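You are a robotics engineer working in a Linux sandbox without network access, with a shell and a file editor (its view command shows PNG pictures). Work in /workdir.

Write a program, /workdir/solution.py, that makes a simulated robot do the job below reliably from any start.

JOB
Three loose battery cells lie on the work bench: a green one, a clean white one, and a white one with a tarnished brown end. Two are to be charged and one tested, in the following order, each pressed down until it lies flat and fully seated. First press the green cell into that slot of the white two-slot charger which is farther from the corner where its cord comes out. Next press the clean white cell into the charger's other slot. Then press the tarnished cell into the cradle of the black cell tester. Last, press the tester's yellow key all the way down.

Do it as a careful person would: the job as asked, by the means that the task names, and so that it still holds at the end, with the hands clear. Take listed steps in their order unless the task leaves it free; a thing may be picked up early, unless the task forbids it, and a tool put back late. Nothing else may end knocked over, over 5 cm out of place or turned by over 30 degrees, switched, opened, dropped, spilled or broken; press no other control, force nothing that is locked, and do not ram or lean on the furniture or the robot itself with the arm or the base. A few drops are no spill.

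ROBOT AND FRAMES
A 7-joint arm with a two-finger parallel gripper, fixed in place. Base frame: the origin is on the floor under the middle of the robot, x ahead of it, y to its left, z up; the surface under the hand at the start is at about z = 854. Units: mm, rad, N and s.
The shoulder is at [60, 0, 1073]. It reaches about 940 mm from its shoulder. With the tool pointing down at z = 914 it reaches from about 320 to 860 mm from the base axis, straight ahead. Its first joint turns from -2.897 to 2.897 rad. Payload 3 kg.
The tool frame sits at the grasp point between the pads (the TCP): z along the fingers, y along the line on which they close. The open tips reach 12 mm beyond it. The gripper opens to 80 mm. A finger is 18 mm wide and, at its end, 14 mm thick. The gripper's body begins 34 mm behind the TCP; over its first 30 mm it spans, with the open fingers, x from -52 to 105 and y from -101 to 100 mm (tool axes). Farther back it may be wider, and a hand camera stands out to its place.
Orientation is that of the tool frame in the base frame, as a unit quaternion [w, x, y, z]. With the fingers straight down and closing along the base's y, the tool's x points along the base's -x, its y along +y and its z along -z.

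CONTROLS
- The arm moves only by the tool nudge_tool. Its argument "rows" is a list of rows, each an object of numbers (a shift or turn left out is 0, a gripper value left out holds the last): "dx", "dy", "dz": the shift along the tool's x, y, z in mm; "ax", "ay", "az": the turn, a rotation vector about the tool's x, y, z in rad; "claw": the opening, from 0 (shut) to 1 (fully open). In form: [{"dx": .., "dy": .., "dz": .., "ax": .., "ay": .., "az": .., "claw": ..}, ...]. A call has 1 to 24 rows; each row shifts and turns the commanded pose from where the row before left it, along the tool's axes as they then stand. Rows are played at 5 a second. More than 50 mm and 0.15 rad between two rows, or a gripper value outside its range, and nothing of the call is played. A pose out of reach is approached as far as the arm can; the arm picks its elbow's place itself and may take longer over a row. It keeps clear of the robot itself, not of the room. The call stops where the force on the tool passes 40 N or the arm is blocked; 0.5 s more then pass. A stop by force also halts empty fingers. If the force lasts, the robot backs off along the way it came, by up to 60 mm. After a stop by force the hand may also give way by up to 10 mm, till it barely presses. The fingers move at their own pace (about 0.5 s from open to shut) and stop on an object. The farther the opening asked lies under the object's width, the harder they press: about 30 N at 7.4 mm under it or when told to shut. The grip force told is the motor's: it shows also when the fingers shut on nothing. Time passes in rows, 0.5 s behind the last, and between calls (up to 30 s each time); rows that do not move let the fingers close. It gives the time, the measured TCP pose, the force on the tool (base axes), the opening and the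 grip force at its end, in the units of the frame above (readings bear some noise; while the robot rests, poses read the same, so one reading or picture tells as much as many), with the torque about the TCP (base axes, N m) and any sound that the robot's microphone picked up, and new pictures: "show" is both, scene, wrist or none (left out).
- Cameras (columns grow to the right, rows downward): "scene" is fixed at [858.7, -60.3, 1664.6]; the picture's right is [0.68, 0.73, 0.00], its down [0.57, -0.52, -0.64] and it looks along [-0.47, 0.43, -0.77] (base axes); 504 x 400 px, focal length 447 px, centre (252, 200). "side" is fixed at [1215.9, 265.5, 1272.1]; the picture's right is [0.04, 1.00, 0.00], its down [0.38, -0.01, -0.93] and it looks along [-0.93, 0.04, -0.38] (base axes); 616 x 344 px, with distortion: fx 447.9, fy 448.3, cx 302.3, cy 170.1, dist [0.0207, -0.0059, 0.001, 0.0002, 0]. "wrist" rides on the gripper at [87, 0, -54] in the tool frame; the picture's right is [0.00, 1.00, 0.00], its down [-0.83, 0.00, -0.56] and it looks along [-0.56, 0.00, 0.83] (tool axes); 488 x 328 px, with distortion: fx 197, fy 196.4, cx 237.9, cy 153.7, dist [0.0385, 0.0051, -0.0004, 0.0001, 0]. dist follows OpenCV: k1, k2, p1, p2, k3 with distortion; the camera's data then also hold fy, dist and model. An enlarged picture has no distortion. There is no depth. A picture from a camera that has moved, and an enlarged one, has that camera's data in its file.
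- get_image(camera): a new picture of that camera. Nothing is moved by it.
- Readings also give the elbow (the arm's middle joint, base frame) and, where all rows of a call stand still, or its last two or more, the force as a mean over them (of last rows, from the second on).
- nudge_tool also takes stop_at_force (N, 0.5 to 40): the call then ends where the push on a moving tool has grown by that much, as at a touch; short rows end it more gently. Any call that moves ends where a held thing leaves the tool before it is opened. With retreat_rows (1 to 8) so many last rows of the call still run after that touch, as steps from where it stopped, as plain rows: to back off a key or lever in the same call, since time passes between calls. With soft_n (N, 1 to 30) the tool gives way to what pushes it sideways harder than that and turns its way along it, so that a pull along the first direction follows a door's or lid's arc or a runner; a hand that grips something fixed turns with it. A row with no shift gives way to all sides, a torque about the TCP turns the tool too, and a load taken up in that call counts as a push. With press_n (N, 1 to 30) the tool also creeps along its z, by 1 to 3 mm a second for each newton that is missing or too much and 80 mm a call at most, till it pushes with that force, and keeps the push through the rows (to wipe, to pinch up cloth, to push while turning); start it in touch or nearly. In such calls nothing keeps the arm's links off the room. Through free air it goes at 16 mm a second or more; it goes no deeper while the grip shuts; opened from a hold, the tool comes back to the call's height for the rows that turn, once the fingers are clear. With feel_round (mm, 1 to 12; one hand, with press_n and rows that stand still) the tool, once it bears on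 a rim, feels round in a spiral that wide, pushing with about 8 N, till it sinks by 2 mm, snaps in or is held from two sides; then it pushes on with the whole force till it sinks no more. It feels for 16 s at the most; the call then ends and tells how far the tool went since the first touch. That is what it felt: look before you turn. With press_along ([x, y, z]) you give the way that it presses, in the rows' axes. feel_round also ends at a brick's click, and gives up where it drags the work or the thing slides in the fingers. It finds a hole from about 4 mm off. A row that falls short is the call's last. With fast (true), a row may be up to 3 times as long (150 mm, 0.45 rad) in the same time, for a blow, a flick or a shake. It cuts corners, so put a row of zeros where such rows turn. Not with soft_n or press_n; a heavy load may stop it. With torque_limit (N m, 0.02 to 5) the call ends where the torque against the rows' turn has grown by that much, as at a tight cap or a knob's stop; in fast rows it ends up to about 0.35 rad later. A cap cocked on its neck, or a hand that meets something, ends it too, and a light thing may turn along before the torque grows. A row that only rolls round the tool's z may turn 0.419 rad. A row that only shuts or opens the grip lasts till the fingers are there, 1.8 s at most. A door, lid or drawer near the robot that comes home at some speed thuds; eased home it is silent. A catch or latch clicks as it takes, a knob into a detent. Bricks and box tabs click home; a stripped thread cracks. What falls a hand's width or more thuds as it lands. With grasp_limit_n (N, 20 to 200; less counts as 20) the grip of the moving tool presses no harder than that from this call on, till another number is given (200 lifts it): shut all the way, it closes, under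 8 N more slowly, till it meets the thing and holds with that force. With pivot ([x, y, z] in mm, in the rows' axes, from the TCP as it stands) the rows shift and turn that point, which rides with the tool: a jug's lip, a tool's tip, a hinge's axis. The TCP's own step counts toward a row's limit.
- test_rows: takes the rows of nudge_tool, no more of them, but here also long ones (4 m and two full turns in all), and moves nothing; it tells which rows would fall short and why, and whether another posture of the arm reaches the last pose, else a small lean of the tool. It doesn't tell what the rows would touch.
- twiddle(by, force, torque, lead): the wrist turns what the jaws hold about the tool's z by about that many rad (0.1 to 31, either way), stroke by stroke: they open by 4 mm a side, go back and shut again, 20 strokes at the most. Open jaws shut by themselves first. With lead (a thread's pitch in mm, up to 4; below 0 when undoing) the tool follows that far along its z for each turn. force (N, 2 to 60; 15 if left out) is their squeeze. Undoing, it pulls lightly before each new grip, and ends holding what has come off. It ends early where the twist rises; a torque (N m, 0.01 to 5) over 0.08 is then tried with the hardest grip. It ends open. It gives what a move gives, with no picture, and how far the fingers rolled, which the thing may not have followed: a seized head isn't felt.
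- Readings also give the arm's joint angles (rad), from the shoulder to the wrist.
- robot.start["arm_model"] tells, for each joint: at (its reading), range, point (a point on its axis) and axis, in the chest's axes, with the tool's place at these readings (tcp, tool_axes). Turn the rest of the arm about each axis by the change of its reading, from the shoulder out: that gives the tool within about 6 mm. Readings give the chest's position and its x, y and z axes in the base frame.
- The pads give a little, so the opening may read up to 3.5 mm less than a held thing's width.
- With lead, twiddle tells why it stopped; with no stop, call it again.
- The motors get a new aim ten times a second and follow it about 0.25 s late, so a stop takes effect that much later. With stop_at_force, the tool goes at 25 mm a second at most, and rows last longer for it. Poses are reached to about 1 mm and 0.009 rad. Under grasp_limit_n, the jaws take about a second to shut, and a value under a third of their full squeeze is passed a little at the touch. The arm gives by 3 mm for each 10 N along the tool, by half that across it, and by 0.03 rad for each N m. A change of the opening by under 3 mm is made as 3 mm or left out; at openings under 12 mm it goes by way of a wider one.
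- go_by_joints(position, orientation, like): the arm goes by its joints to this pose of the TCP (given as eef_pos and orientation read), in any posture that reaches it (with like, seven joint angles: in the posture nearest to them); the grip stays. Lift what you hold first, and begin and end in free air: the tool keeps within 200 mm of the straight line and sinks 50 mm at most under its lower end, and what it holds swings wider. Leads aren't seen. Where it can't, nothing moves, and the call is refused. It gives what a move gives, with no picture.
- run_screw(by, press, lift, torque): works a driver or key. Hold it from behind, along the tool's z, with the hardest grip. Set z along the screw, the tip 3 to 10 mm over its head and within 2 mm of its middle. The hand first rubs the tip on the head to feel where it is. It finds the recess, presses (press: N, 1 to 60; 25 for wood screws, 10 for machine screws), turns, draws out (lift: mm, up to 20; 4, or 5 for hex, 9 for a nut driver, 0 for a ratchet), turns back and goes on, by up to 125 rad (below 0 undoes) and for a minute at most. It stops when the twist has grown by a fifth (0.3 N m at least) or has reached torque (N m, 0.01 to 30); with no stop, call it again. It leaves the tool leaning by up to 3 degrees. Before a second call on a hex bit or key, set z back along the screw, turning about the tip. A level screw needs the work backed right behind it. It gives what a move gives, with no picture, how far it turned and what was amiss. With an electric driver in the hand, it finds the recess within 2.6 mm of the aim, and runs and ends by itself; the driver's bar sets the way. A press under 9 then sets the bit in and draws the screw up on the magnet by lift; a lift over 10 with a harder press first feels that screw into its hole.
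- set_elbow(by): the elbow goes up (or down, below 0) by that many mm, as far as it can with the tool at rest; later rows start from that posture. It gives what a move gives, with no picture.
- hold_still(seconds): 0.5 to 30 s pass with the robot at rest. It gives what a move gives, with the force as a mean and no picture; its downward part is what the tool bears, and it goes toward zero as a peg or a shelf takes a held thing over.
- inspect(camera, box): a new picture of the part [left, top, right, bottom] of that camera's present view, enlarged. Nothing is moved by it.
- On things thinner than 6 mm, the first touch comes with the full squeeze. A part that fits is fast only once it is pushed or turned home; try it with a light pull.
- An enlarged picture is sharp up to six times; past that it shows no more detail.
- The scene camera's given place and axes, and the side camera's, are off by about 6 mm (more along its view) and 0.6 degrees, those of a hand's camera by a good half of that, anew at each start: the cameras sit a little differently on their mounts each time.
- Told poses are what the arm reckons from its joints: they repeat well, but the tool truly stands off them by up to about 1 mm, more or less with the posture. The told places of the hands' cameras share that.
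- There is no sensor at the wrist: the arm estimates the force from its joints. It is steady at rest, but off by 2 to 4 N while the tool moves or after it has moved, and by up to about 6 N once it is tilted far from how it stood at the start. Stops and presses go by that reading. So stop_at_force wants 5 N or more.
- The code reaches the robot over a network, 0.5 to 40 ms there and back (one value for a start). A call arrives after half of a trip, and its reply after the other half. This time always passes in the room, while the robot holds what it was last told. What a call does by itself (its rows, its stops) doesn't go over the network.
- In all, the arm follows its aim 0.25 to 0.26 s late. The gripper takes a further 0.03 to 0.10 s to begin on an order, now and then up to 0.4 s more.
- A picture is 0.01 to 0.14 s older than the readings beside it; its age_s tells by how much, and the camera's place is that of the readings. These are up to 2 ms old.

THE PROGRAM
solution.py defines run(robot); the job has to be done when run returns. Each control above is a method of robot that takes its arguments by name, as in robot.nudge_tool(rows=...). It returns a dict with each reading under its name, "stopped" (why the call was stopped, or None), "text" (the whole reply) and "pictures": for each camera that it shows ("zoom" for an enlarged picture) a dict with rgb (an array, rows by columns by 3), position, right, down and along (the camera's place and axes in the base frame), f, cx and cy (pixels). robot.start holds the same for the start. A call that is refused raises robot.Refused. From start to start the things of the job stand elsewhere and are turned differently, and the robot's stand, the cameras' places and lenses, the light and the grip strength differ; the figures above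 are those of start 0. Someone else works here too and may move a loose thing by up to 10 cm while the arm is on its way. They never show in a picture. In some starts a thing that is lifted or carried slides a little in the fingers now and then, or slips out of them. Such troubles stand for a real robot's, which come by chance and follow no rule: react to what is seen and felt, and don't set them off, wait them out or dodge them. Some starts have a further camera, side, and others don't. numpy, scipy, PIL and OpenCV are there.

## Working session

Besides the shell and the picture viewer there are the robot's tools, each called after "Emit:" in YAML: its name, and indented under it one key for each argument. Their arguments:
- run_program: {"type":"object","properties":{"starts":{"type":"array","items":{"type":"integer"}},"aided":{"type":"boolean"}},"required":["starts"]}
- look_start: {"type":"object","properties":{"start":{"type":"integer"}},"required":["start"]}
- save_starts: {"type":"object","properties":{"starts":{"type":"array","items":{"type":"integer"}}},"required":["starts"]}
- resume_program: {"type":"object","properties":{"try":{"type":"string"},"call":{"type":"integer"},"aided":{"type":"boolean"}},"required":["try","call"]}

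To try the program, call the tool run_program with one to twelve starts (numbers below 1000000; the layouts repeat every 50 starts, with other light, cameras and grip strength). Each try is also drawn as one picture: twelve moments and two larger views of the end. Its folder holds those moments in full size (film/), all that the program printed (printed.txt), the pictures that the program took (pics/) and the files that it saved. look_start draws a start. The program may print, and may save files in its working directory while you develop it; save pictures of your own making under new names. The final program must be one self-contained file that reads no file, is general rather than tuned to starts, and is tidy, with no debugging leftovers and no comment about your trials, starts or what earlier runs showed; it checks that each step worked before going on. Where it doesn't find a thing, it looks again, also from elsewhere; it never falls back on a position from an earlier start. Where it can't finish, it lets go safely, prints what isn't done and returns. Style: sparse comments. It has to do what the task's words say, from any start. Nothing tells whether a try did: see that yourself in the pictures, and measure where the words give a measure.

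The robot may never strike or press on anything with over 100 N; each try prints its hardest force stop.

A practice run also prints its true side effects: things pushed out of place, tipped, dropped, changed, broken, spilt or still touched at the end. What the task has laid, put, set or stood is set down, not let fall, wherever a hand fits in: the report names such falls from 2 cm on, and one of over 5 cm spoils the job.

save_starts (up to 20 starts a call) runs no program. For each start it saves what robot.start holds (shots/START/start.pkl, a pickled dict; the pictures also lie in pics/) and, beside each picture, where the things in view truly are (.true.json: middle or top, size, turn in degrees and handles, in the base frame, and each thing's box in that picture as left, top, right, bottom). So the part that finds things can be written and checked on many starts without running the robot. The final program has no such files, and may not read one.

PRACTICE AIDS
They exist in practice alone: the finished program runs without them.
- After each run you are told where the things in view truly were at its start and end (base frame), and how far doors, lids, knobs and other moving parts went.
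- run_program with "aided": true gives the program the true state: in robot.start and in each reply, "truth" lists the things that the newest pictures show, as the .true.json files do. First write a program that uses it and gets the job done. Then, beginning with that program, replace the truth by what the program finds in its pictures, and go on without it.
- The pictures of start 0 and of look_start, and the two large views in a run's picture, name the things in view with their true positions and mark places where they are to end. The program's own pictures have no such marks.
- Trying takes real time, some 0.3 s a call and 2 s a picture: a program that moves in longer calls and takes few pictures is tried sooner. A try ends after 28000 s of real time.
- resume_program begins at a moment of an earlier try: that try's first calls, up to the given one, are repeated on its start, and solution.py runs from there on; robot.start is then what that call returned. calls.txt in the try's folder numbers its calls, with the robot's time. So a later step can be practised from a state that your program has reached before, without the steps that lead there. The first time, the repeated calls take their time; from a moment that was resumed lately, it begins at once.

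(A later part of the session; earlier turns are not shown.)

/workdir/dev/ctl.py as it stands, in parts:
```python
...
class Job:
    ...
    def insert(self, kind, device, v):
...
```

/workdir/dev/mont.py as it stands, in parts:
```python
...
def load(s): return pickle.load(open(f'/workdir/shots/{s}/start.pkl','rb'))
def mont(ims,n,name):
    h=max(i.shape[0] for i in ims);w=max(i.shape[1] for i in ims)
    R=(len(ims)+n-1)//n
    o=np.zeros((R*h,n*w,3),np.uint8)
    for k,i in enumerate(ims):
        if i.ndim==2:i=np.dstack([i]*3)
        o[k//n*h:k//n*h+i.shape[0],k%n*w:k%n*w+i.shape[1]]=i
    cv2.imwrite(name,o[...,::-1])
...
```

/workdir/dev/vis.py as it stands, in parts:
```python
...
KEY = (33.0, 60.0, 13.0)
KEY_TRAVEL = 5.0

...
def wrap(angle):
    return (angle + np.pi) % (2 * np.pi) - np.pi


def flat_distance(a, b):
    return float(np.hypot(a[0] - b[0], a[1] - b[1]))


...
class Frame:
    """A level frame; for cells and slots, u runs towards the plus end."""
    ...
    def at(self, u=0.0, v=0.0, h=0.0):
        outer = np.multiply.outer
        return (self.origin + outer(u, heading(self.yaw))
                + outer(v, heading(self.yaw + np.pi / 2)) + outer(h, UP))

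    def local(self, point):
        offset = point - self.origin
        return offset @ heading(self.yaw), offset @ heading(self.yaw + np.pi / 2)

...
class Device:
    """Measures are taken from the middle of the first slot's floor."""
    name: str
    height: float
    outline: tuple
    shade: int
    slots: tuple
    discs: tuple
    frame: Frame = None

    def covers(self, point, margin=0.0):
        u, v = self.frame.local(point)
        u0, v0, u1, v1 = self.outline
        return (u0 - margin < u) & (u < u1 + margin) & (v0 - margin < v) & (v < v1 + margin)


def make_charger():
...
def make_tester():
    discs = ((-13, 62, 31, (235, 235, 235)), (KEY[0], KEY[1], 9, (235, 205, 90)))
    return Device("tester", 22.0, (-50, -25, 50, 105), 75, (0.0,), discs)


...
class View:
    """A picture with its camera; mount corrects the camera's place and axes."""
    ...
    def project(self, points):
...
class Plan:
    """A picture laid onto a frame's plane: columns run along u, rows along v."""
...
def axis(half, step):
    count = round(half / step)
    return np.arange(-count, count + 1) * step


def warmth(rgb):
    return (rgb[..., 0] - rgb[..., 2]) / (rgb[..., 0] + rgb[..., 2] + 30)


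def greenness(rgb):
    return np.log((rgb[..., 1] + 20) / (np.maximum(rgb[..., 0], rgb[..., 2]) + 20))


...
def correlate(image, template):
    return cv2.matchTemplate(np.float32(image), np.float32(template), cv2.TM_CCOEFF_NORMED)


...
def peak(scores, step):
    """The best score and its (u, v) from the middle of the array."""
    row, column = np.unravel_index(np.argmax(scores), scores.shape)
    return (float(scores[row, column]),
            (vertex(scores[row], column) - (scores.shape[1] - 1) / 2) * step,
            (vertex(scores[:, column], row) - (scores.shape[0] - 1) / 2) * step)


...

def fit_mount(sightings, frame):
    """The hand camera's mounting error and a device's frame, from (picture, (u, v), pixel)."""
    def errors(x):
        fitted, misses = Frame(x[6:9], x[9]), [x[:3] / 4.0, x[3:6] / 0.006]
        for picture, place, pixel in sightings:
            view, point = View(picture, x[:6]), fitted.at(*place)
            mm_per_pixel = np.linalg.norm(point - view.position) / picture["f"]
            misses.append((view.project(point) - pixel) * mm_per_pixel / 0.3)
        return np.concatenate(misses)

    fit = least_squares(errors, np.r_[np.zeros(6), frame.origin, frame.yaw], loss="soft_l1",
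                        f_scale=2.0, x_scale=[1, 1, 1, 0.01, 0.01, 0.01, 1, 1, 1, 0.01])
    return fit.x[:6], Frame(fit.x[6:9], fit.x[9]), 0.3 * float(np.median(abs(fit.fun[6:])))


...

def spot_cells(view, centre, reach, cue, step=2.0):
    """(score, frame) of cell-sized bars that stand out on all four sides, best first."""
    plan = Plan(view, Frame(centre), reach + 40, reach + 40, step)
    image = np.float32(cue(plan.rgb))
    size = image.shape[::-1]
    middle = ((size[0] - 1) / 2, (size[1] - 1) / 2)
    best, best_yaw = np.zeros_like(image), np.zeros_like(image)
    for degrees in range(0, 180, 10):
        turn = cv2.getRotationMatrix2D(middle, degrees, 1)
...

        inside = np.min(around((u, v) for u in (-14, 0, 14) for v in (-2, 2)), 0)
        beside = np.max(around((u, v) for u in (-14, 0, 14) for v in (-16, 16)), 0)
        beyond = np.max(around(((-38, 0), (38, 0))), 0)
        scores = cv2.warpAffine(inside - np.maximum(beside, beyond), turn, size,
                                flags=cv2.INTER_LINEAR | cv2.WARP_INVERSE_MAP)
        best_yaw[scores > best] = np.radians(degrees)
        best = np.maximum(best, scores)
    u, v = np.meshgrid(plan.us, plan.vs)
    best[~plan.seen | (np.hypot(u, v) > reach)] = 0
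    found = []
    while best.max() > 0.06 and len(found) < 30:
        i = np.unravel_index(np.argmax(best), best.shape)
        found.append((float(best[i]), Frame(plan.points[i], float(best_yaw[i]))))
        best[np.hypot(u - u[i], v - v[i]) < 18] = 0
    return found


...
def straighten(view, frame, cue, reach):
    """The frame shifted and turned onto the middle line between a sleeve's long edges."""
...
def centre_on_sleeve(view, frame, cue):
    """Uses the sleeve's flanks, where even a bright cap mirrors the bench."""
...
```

View /workdir/dev/a.png

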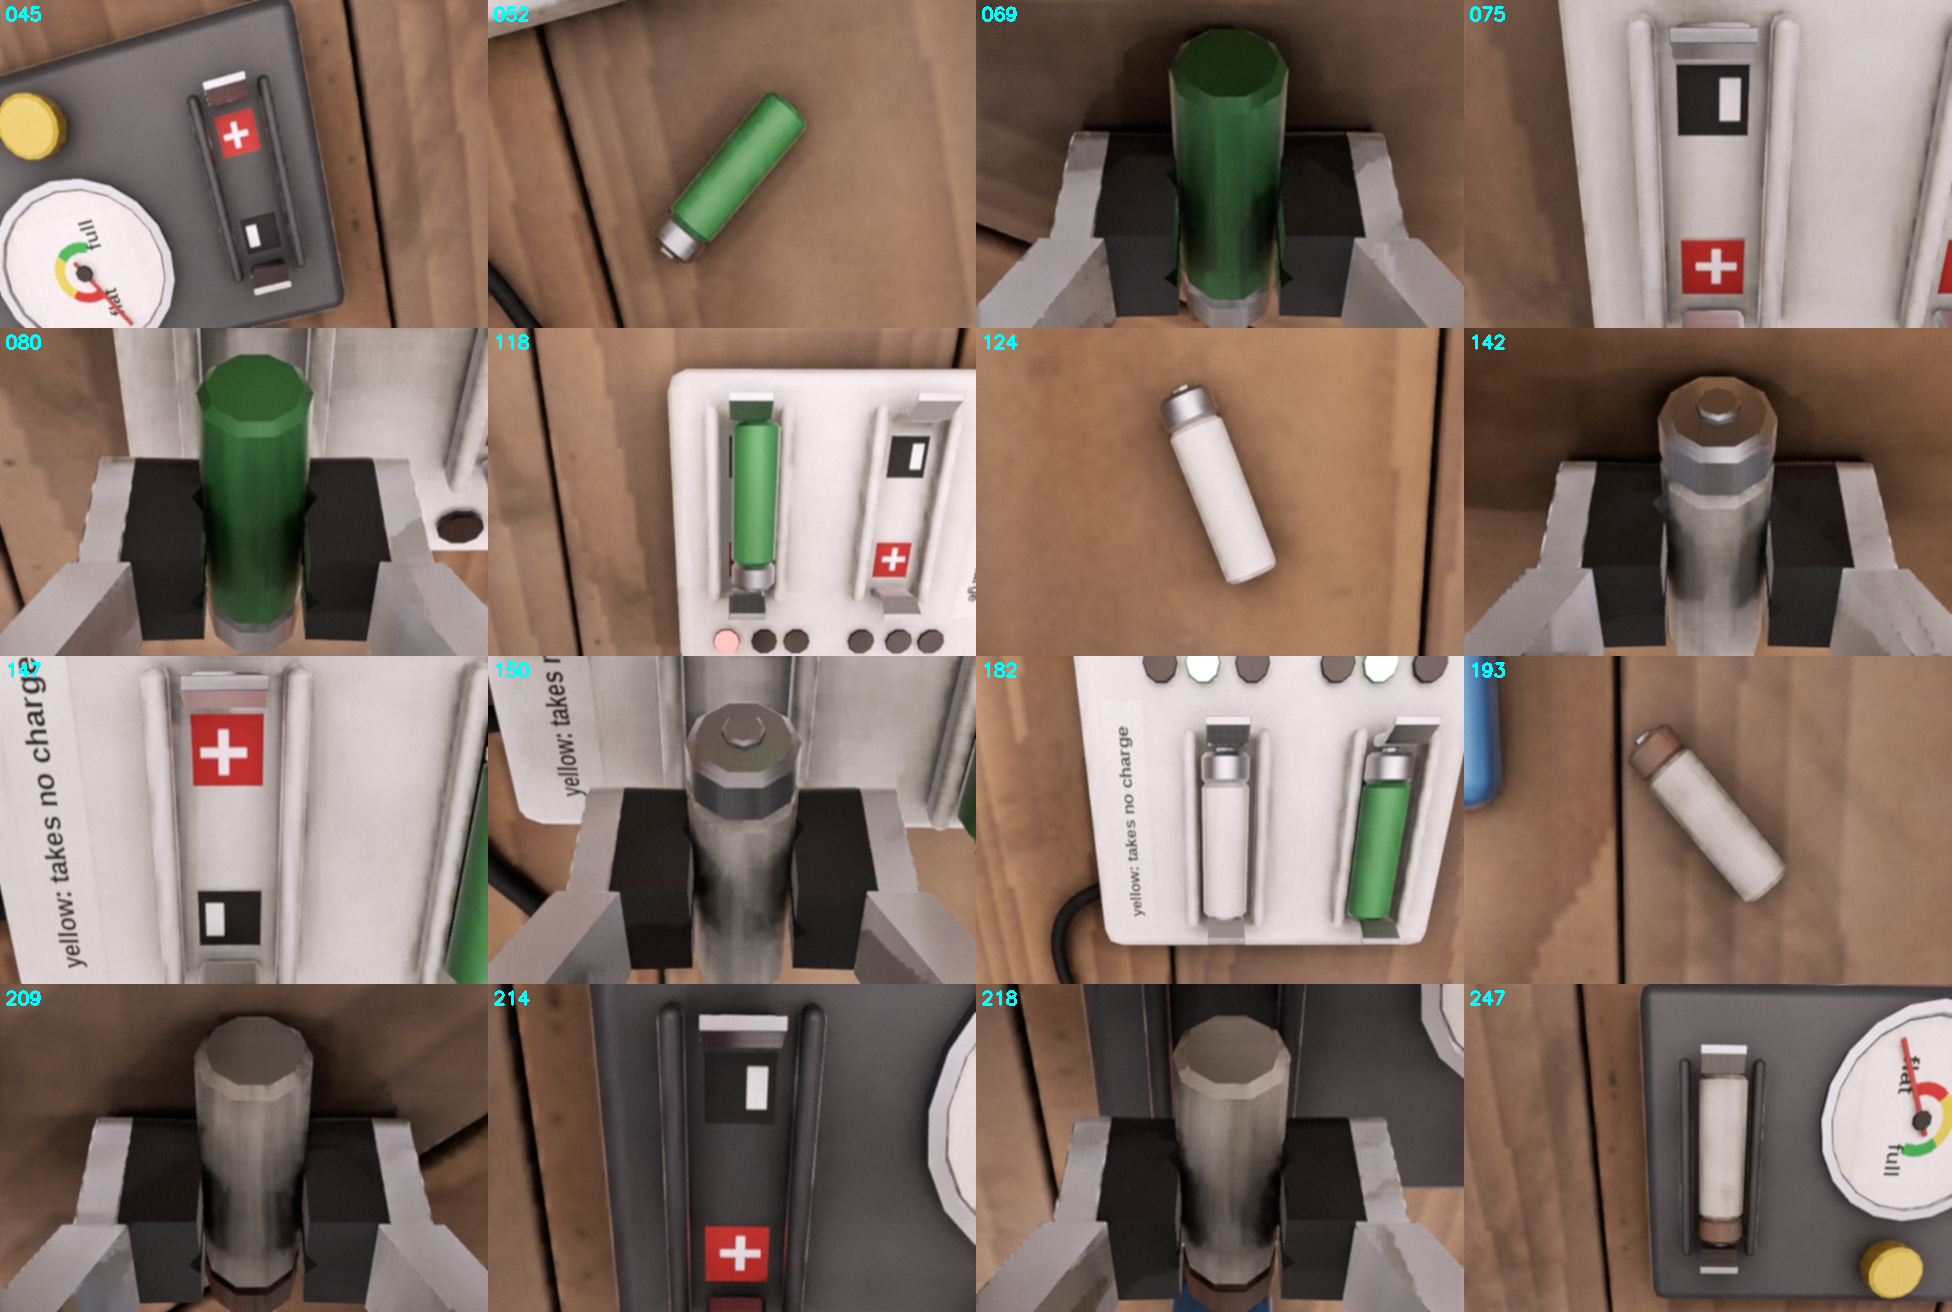

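```bash
cd /workdir && cat > dev/st2.py <<'E'
import re,glob,sys,numpy as np
for d in sorted(glob.glob('/workdir/runs/00[78]_*')):
    L=open(d+'/log.txt').read().split('\n'); out=[];cur=None
    for l in L:
        m=re.match(r'\d+ (\S+) \S+ (\[.*?\]) (\[.*?\])',l)
        if not m: continue
        tag,p,f=m[1],eval(m[2]),eval(m[3])
        if '/press/' in tag:
            if cur is None: cur=[tag,[]]
            cur[1].append((p[2],f[2]))
        elif cur: out.append((cur[0],min(z for z,_ in cur[1]),max(f for _,f in cur[1]),cur[1]));cur=None
    s=''
    for tag,z,f,tr in out:
        if 'pick' in tag: t=z; s+=' | touch %.1f'%z
        else:
            mv=max([b[1] for a,b in zip(tr,tr[1:]) if a[0]-b[0]>0.5 and b[0]>z+0.5] or [0])
            s+=' %.1f(%d/%dN)'%(z-t,mv,f)
    print(d[-8:],s)
E
python3 dev/st2.py; grep -h press_key runs/008_start1[01]/log.txt | cut -c1-100
```

```text
7_start7  | touch 862.9 31.8(14/28N) 39.7(11/25N) | touch 862.7 32.0(10/24N) 39.9(11/26N) | touch 863.0 27.7(6/21N) 35.6(4/20N) 29.6(3/21N)
_start10  | touch 856.3 32.2(13/31N) 39.7(12/30N) | touch 856.5 31.9(15/30N) 39.7(14/28N) | touch 856.3 28.2(11/30N) 35.9(11/30N) 29.7(6/34N)
_start11  | touch 864.1 31.9(7/24N) 39.7(5/28N) | touch 864.2 31.9(10/21N) 39.5(10/28N) | touch 864.2 27.6(8/25N) 35.7(7/25N) 29.6(0/18N)
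_start12  | touch 869.8 31.7(11/30N) 39.5(28/35N) | touch 869.7 31.9(12/28N) 39.8(11/28N) | touch 869.8 27.8(13/25N) 35.5(11/31N) 29.9(2/19N)
_start13  | touch 872.1 31.7(9/23N) 39.6(11/31N) | touch 872.0 31.9(14/29N) 39.5(14/27N) | touch 872.1 27.6(10/28N) 35.5(5/25N) 29.4(0/29N)
8_start8  | touch 870.1 31.8(14/32N) 39.3(1/32N) | touch 870.2 31.6(11/24N) 39.4(12/28N) | touch 870.0 28.0(8/22N) 35.6(2/25N) 29.6(4/18N)
8_start9  | touch 855.6 31.6(12/23N) 39.4(12/29N) | touch 855.7 32.0(9/28N) 39.5(10/29N) | touch 855.5 28.0(12/31N) 36.0(11/30N) 30.0(4/25N)
209 press_key/travel/move 199.2 [722.2, 245.3, 929.4] [-1.7, 3.1, 2.1] 0.0 18.8 cell [-32.5  56.2  5
210 press_key/settle/move 200.7 [722.9, 245.5, 896.3] [0.4, 1.5, 3.1] 0.0 18.1 cell [-32.5  57.2  23
211 press_key/settle/move 201.4 [723.0, 245.4, 897.3] [0.6, 1.5, 2.0] 0.0 18.7 cell [-32.6  57.2  24
212 press_key/settle/move 202.2 [721.9, 245.4, 896.1] [0.2, 3.4, 2.5] 0.0 18.2 cell [-31.9  56.3  23
213 press_key/settle/move 202.9 [721.9, 244.5, 897.5] [0.4, 2.8, 2.3] 0.0 18.3 cell [-32.6  55.8  24
214 press_key/press/shift 203.9 [722.5, 244.8, 893.0] [0.7, 2.3, 2.5] 0.0 18.5 cell [-32.8  56.4  19
215 press_key/press/shift 204.8 [722.1, 244.6, 890.0] [0.0, 2.5, 4.1] 0.0 18.5 cell [-33.3  56.8  16
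216 press_key/press/shift 205.7 [722.2, 244.8, 887.0] [0.1, 1.9, 6.7] 0.0 18.0 cell [-33.2  57.   13
217 press_key/press/shift 206.7 [722.2, 244.8, 886.5] [1.0, 2.4, 12.9] 0.0 18.5 cell [-33.2  57.   1
218 press_key/press/shift 207.6 [722.1, 244.6, 886.2] [-1.9, 3.0, 19.5] 0.0 18.7 cell [-33.3  56.9  
219 press_key/press/shift 208.6 [722.2, 244.5, 886.1] [-5.0, 2.0, 26.2] 0.0 18.6 cell [-33.5  56.9  
220 press_key/press/shift 209.5 [722.3, 244.6, 886.0] [-4.9, 1.1, 31.3] 0.0 18.5 cell [-33.5  57.   
221 press_key/press/shift 210.4 [722.3, 244.6, 886.0] [-2.5, 1.6, 32.2] 0.0 17.7 cell [-32.9  56.2  
222 press_key/press/shift 211.4 [722.3, 244.6, 886.0] [-0.2, 2.0, 33.0] 0.0 18.4 cell [-32.9  56.3  
223 press_key/press/shift 212.3 [722.3, 244.6, 886.0] [-0.8, 1.8, 34.7] 0.0 18.6 cell [-32.9  56.3  
224 press_key/press/shift 213.2 [722.5, 244.7, 886.6] [-0.4, 2.6, 6.2] 0.0 18.0 cell [-32.8  56.3  1
214 press_key/travel/move 206.2 [605.5, 408.8, 937.5] [1.5, 1.2, -1.2] 0.0 24.2 cell [-32.9  59.1  5
215 press_key/settle/move 207.7 [605.8, 408.7, 904.1] [0.2, 0.9, -0.9] 0.0 23.9 cell [-33.3  59.2  2
216 press_key/press/shift 208.6 [605.9, 408.5, 900.1] [0.1, -0.5, -1.2] 0.0 24.0 cell [-33.5  59.1  
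217 press_key/press/shift 209.6 [606.1, 408.5, 896.8] [-0.5, -3.0, 0.6] 0.0 24.4 cell [-33.6  59.2  
218 press_key/press/shift 210.5 [605.7, 408.2, 894.0] [-0.9, -0.6, 5.1] 0.0 24.1 cell [-33.6  60.1  
219 press_key/press/shift 211.4 [605.7, 408.2, 893.9] [-2.3, -2.7, 12.9] 0.0 24.5 cell [-33.6  60.1 
220 press_key/press/shift 212.4 [605.7, 408.4, 893.8] [-2.5, -5.2, 18.1] 0.0 23.9 cell [-34.2  59.5 
221 press_key/press/shift 213.3 [605.8, 408.6, 894.9] [0.6, -0.7, 1.8] 0.0 24.0 cell [-34.1  59.7  1
```

```bash
cd /workdir && cp dev/vis.py dev/vis_v1.py && cp dev/ctl.py dev/ctl_v1.py && python3 - <<'E'
s=open('dev/vis.py').read()
s=s.replace('''    frame: Frame = None

    def covers(self, point, margin=0.0):
        u, v = self.frame.local(point)
        u0, v0, u1, v1 = self.outline
        return (u0 - margin < u) & (u < u1 + margin) & (v0 - margin < v) & (v < v1 + margin)
''','''    frame: Frame = None
    located: bool = False

    def distance(self, point):
        u, v = self.frame.local(point)
        u0, v0, u1, v1 = self.outline
        return np.hypot(u - np.clip(u, u0, u1), v - np.clip(v, v0, v1))
''')
a=s.index('def spot_cells'); b=s.index('    u, v = np.meshgrid(plan.us, plan.vs)\n    best[~plan')
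s=s[:a]+'''def spot_cells(view, centre, reach, cue, by_outline=False):
    """(score, frame) of cell-sized bars that stand out on all four sides, best first.

    by_outline compares a bar with its own shaded rim, for white cells on or beside white things.
    """
    step, patch, aside, ahead = (0.8, (7, 2), 7.6, 24) if by_outline else (2.0, (10, 6), 16, 38)
    plan = Plan(view, Frame(centre), reach + 40, reach + 40, step)
    image = np.float32(cue(plan.rgb))
    size = image.shape[::-1]
    middle = ((size[0] - 1) / 2, (size[1] - 1) / 2)
    best, best_yaw = np.zeros_like(image), np.zeros_like(image)
    for degrees in range(0, 180, 5 if by_outline else 10):
        turn = cv2.getRotationMatrix2D(middle, degrees, 1)
        patches = cv2.blur(cv2.warpAffine(image, turn, size, borderMode=cv2.BORDER_REPLICATE),
                           [round(side / step) | 1 for side in patch])

        def around(places):
            return [np.roll(patches, (round(v / step), round(u / step)), (0, 1)) for u, v in places]

        inside = np.min(around((u, v) for u in (-14, 0, 14) for v in (-2, 2)), 0)
        beside = np.max(around((u, v) for u in (-14, 0, 14) for v in (-aside, aside)), 0)
        beyond = np.max(around(((-ahead, 0), (ahead, 0))), 0) - 0.1 * by_outline
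        scores = cv2.warpAffine(inside - np.maximum(beside, beyond), turn, size,
                                flags=cv2.INTER_LINEAR | cv2.WARP_INVERSE_MAP)
        best_yaw[scores > best] = np.radians(degrees)
        best = np.maximum(best, scores)
'''+s[b:]
s=s.replace('''def fit_mount(''','''def measure_key(view, expected):
    """The middle of the yellow key's top near the expected place, or None."""
    step = 0.5
    plan = Plan(view, Frame(expected), 28, 28, step)
    yellowness = np.log((plan.rgb[..., :2].min(-1) + 20) / (plan.rgb[..., 2] + 20))
    disc = np.hypot(*np.meshgrid(axis(13, step), axis(13, step))) < KEY_RADIUS
    score, u, v = peak(correlate(yellowness, disc), step)
    return plan.frame.at(u, v) if score > 0.7 else None


def fit_mount(''')
s=s.replace("KEY_TRAVEL = 5.0","KEY_RADIUS = 9.0\nKEY_TRAVEL = 5.0").replace("(KEY[0], KEY[1], 9, (235","(KEY[0], KEY[1], KEY_RADIUS, (235")
s+='''

def find_clutter(view, centre, reach, step):
    """Points round centre that do not show bare bench; the gaps between its planks count as bare."""
    plan = Plan(view, Frame(centre), reach, reach, step)
    tint = warmth(plan.rgb)
    wood = np.percentile(tint, 65)
    odd = (abs(tint - wood) > 0.03 + 0.5 * abs(wood)) | (greenness(plan.rgb) > 0.1) | ~plan.seen
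    speck = np.ones((round(5 / step) | 1,) * 2, np.uint8)
    return plan.points[cv2.morphologyEx(np.uint8(odd), cv2.MORPH_OPEN, speck) > 0]
'''
open('dev/vis.py','w').write(s)
E
cat > dev/t6.py <<'E'
import sys,glob,pickle,time
sys.path.insert(0,'/workdir/dev')
from vis import *
from mont import mont
np.set_printoptions(precision=1,suppress=True)
ims=[]
for d in sorted(glob.glob('/workdir/runs/00[78]_*')):
    (m,o),D=pickle.load(open(d+'/d.pkl','rb'))
    for e in D:
        T=e['truth'];v=View(e['pic'],m)
        if e['tag']=='insert/look' and e['pos'][2]>o[2]+60:
            s=min([t for t in T if 'top' in t],key=lambda t:np.linalg.norm(v.project(np.array(t['top']))-np.array(v.rgb.shape[1::-1])/2))
            slot=Frame(np.array(s['top'])+[0,0,.6],np.radians(s['yaw']))
            cue=greenness if 'front' in s['name'] else whiteness
            t0=time.time();f=spot_cells(v,slot.at(h=7),50,cue,True)
            out=[(round(sc,2),np.array(slot.local(fr.origin)),round(np.degrees(wrap(2*(fr.yaw-slot.yaw))/2))) for sc,fr in f[:3]]
            if f:
                fr,sc=straighten(v,f[0][1],cue,3);fr=centre_on_sleeve(v,fr,cue);out.append(('ref',np.array(slot.local(fr.origin)),round(sc,2)))
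            if 'tester' in s['name']:
                k=measure_key(v,slot.at(*KEY));out.append(('key',None if k is None else k-slot.at(*KEY)))
            print(d[-7:],s['name'][:6],*out,round(time.time()-t0,2))
        if e['tag'].endswith('find_cell/look') and e['pic']['f']>400 and len(ims)<40 and d[-2:] not in('t9','13'):
            c=min([t for t in T if t['name'].endswith(' cell')],key=lambda t:flat_distance(t['centre'],v.position))
            c=np.array(c['centre']);P=find_clutter(v,c,48,1.0);pl=Plan(v,Frame(c),48,48,.5);im=pl.rgb.clip(0,255).astype(np.uint8)
            for p in P: im[int((p[1]-c[1]+48)*2),int((p[0]-c[0]+48)*2)]=(255,0,255)
            ims.append(im)
mont(ims,8,'/workdir/dev/a.png')
E
python3 dev/t6.py
```

```text
_start7 front  (0.17, array([-7.4,  0.2]), -2) ('ref', array([-4. , -0.3]), np.float64(0.01)) 0.04
_start7 back c (0.38, array([-2.3, -0.1]), -2) (0.12, array([-11. ,  36.8]), -2) (0.08, array([ 7.7, 36.1]), -7) ('ref', array([-4.7,  0.2]), np.float64(0.01)) 0.05
_start7 tester (0.58, array([-6.2,  0.2]), -2) ('ref', array([-5.5,  0.5]), np.float64(0.01)) ('key', array([-4.6, -2.1,  0. ])) 0.05
start10 front  (0.2, array([-7. ,  1.4]), 2) ('ref', array([-5. ,  1.4]), np.float64(0.0)) 0.04
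start10 back c (0.27, array([-2.4,  0.8]), 2) (0.11, array([-11.8,  35.6]), 2) (0.08, array([ 5.9, 21.8]), 2) ('ref', array([-4.9,  0.2]), np.float64(0.01)) 0.05
start10 tester (0.47, array([-5.9,  1.6]), 2) ('ref', array([-5.3,  1.5]), np.float64(0.0)) ('key', None) 0.05
start11 front  (0.1, array([-9. ,  1.1]), -2) ('ref', array([-4.5,  0.9]), np.float64(0.01)) 0.04
start11 back c (0.27, array([-2.7,  0.9]), -2) (0.09, array([15.3, 36.3]), -2) (0.08, array([  1.9, -49.3]), 3) ('ref', array([-5. ,  0.8]), np.float64(0.01)) 0.05
start11 tester (0.55, array([-5. ,  1.2]), -2) ('ref', array([-4.6,  1.1]), np.float64(0.0)) ('key', None) 0.05
start12 front  (0.17, array([-6.7,  2.4]), -1) ('ref', array([-4.2,  2.4]), np.float64(0.0)) 0.04
start12 back c (0.3, array([-2.3,  0. ]), -1) (0.09, array([-10.1,  37. ]), 4) (0.08, array([14.2, 37.1]), 4) ('ref', array([-5.4,  0.4]), np.float64(0.01)) 0.04
start12 tester (0.47, array([-2.3,  0. ]), -1) (0.07, array([ 15. , -16.7]), -6) ('ref', array([-3.7,  0.7]), np.float64(0.0)) ('key', array([-3.9, -0.9,  0. ])) 0.05
start13 front  (0.13, array([-8. ,  1.8]), -2) ('ref', array([-4.1,  1.4]), np.float64(0.01)) 0.04
start13 back c (0.23, array([-1.8,  1.6]), -1) (0.12, array([  3.4, -48.5]), 4) (0.08, array([ 3.6, 37.1]), 4) ('ref', array([-3.9,  1.2]), np.float64(0.01)) 0.05
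_start8 front  (0.19, array([-9.1,  0.2]), 1) ('ref', array([-6.3,  0.1]), np.float64(0.0)) 0.04
_start8 back c (0.29, array([-3.5,  0.8]), 1) (0.11, array([-12.3,  35.7]), 1) (0.08, array([11.6, 35.9]), -4) ('ref', array([-5.6,  0.4]), np.float64(0.0)) 0.04
_start8 tester (0.42, array([-4.6,  0.7]), 1) ('ref', array([-5.3,  0.6]), np.float64(0.01)) ('key', array([-5.1,  1.4,  0. ])) 0.05
_start9 back c (0.28, array([-1.1,  1.2]), -1) (0.11, array([-11.2,  37. ]), -1) (0.08, array([  3.1, -49.3]), 4) ('ref', array([-3.4,  1.4]), np.float64(0.0)) 0.04
_start9 tester (0.35, array([-1.7,  0.6]), -1) ('ref', array([-3.3,  0.7]), np.float64(0.01)) ('key', array([-3.7, -1.8,  0. ])) 0.04
```

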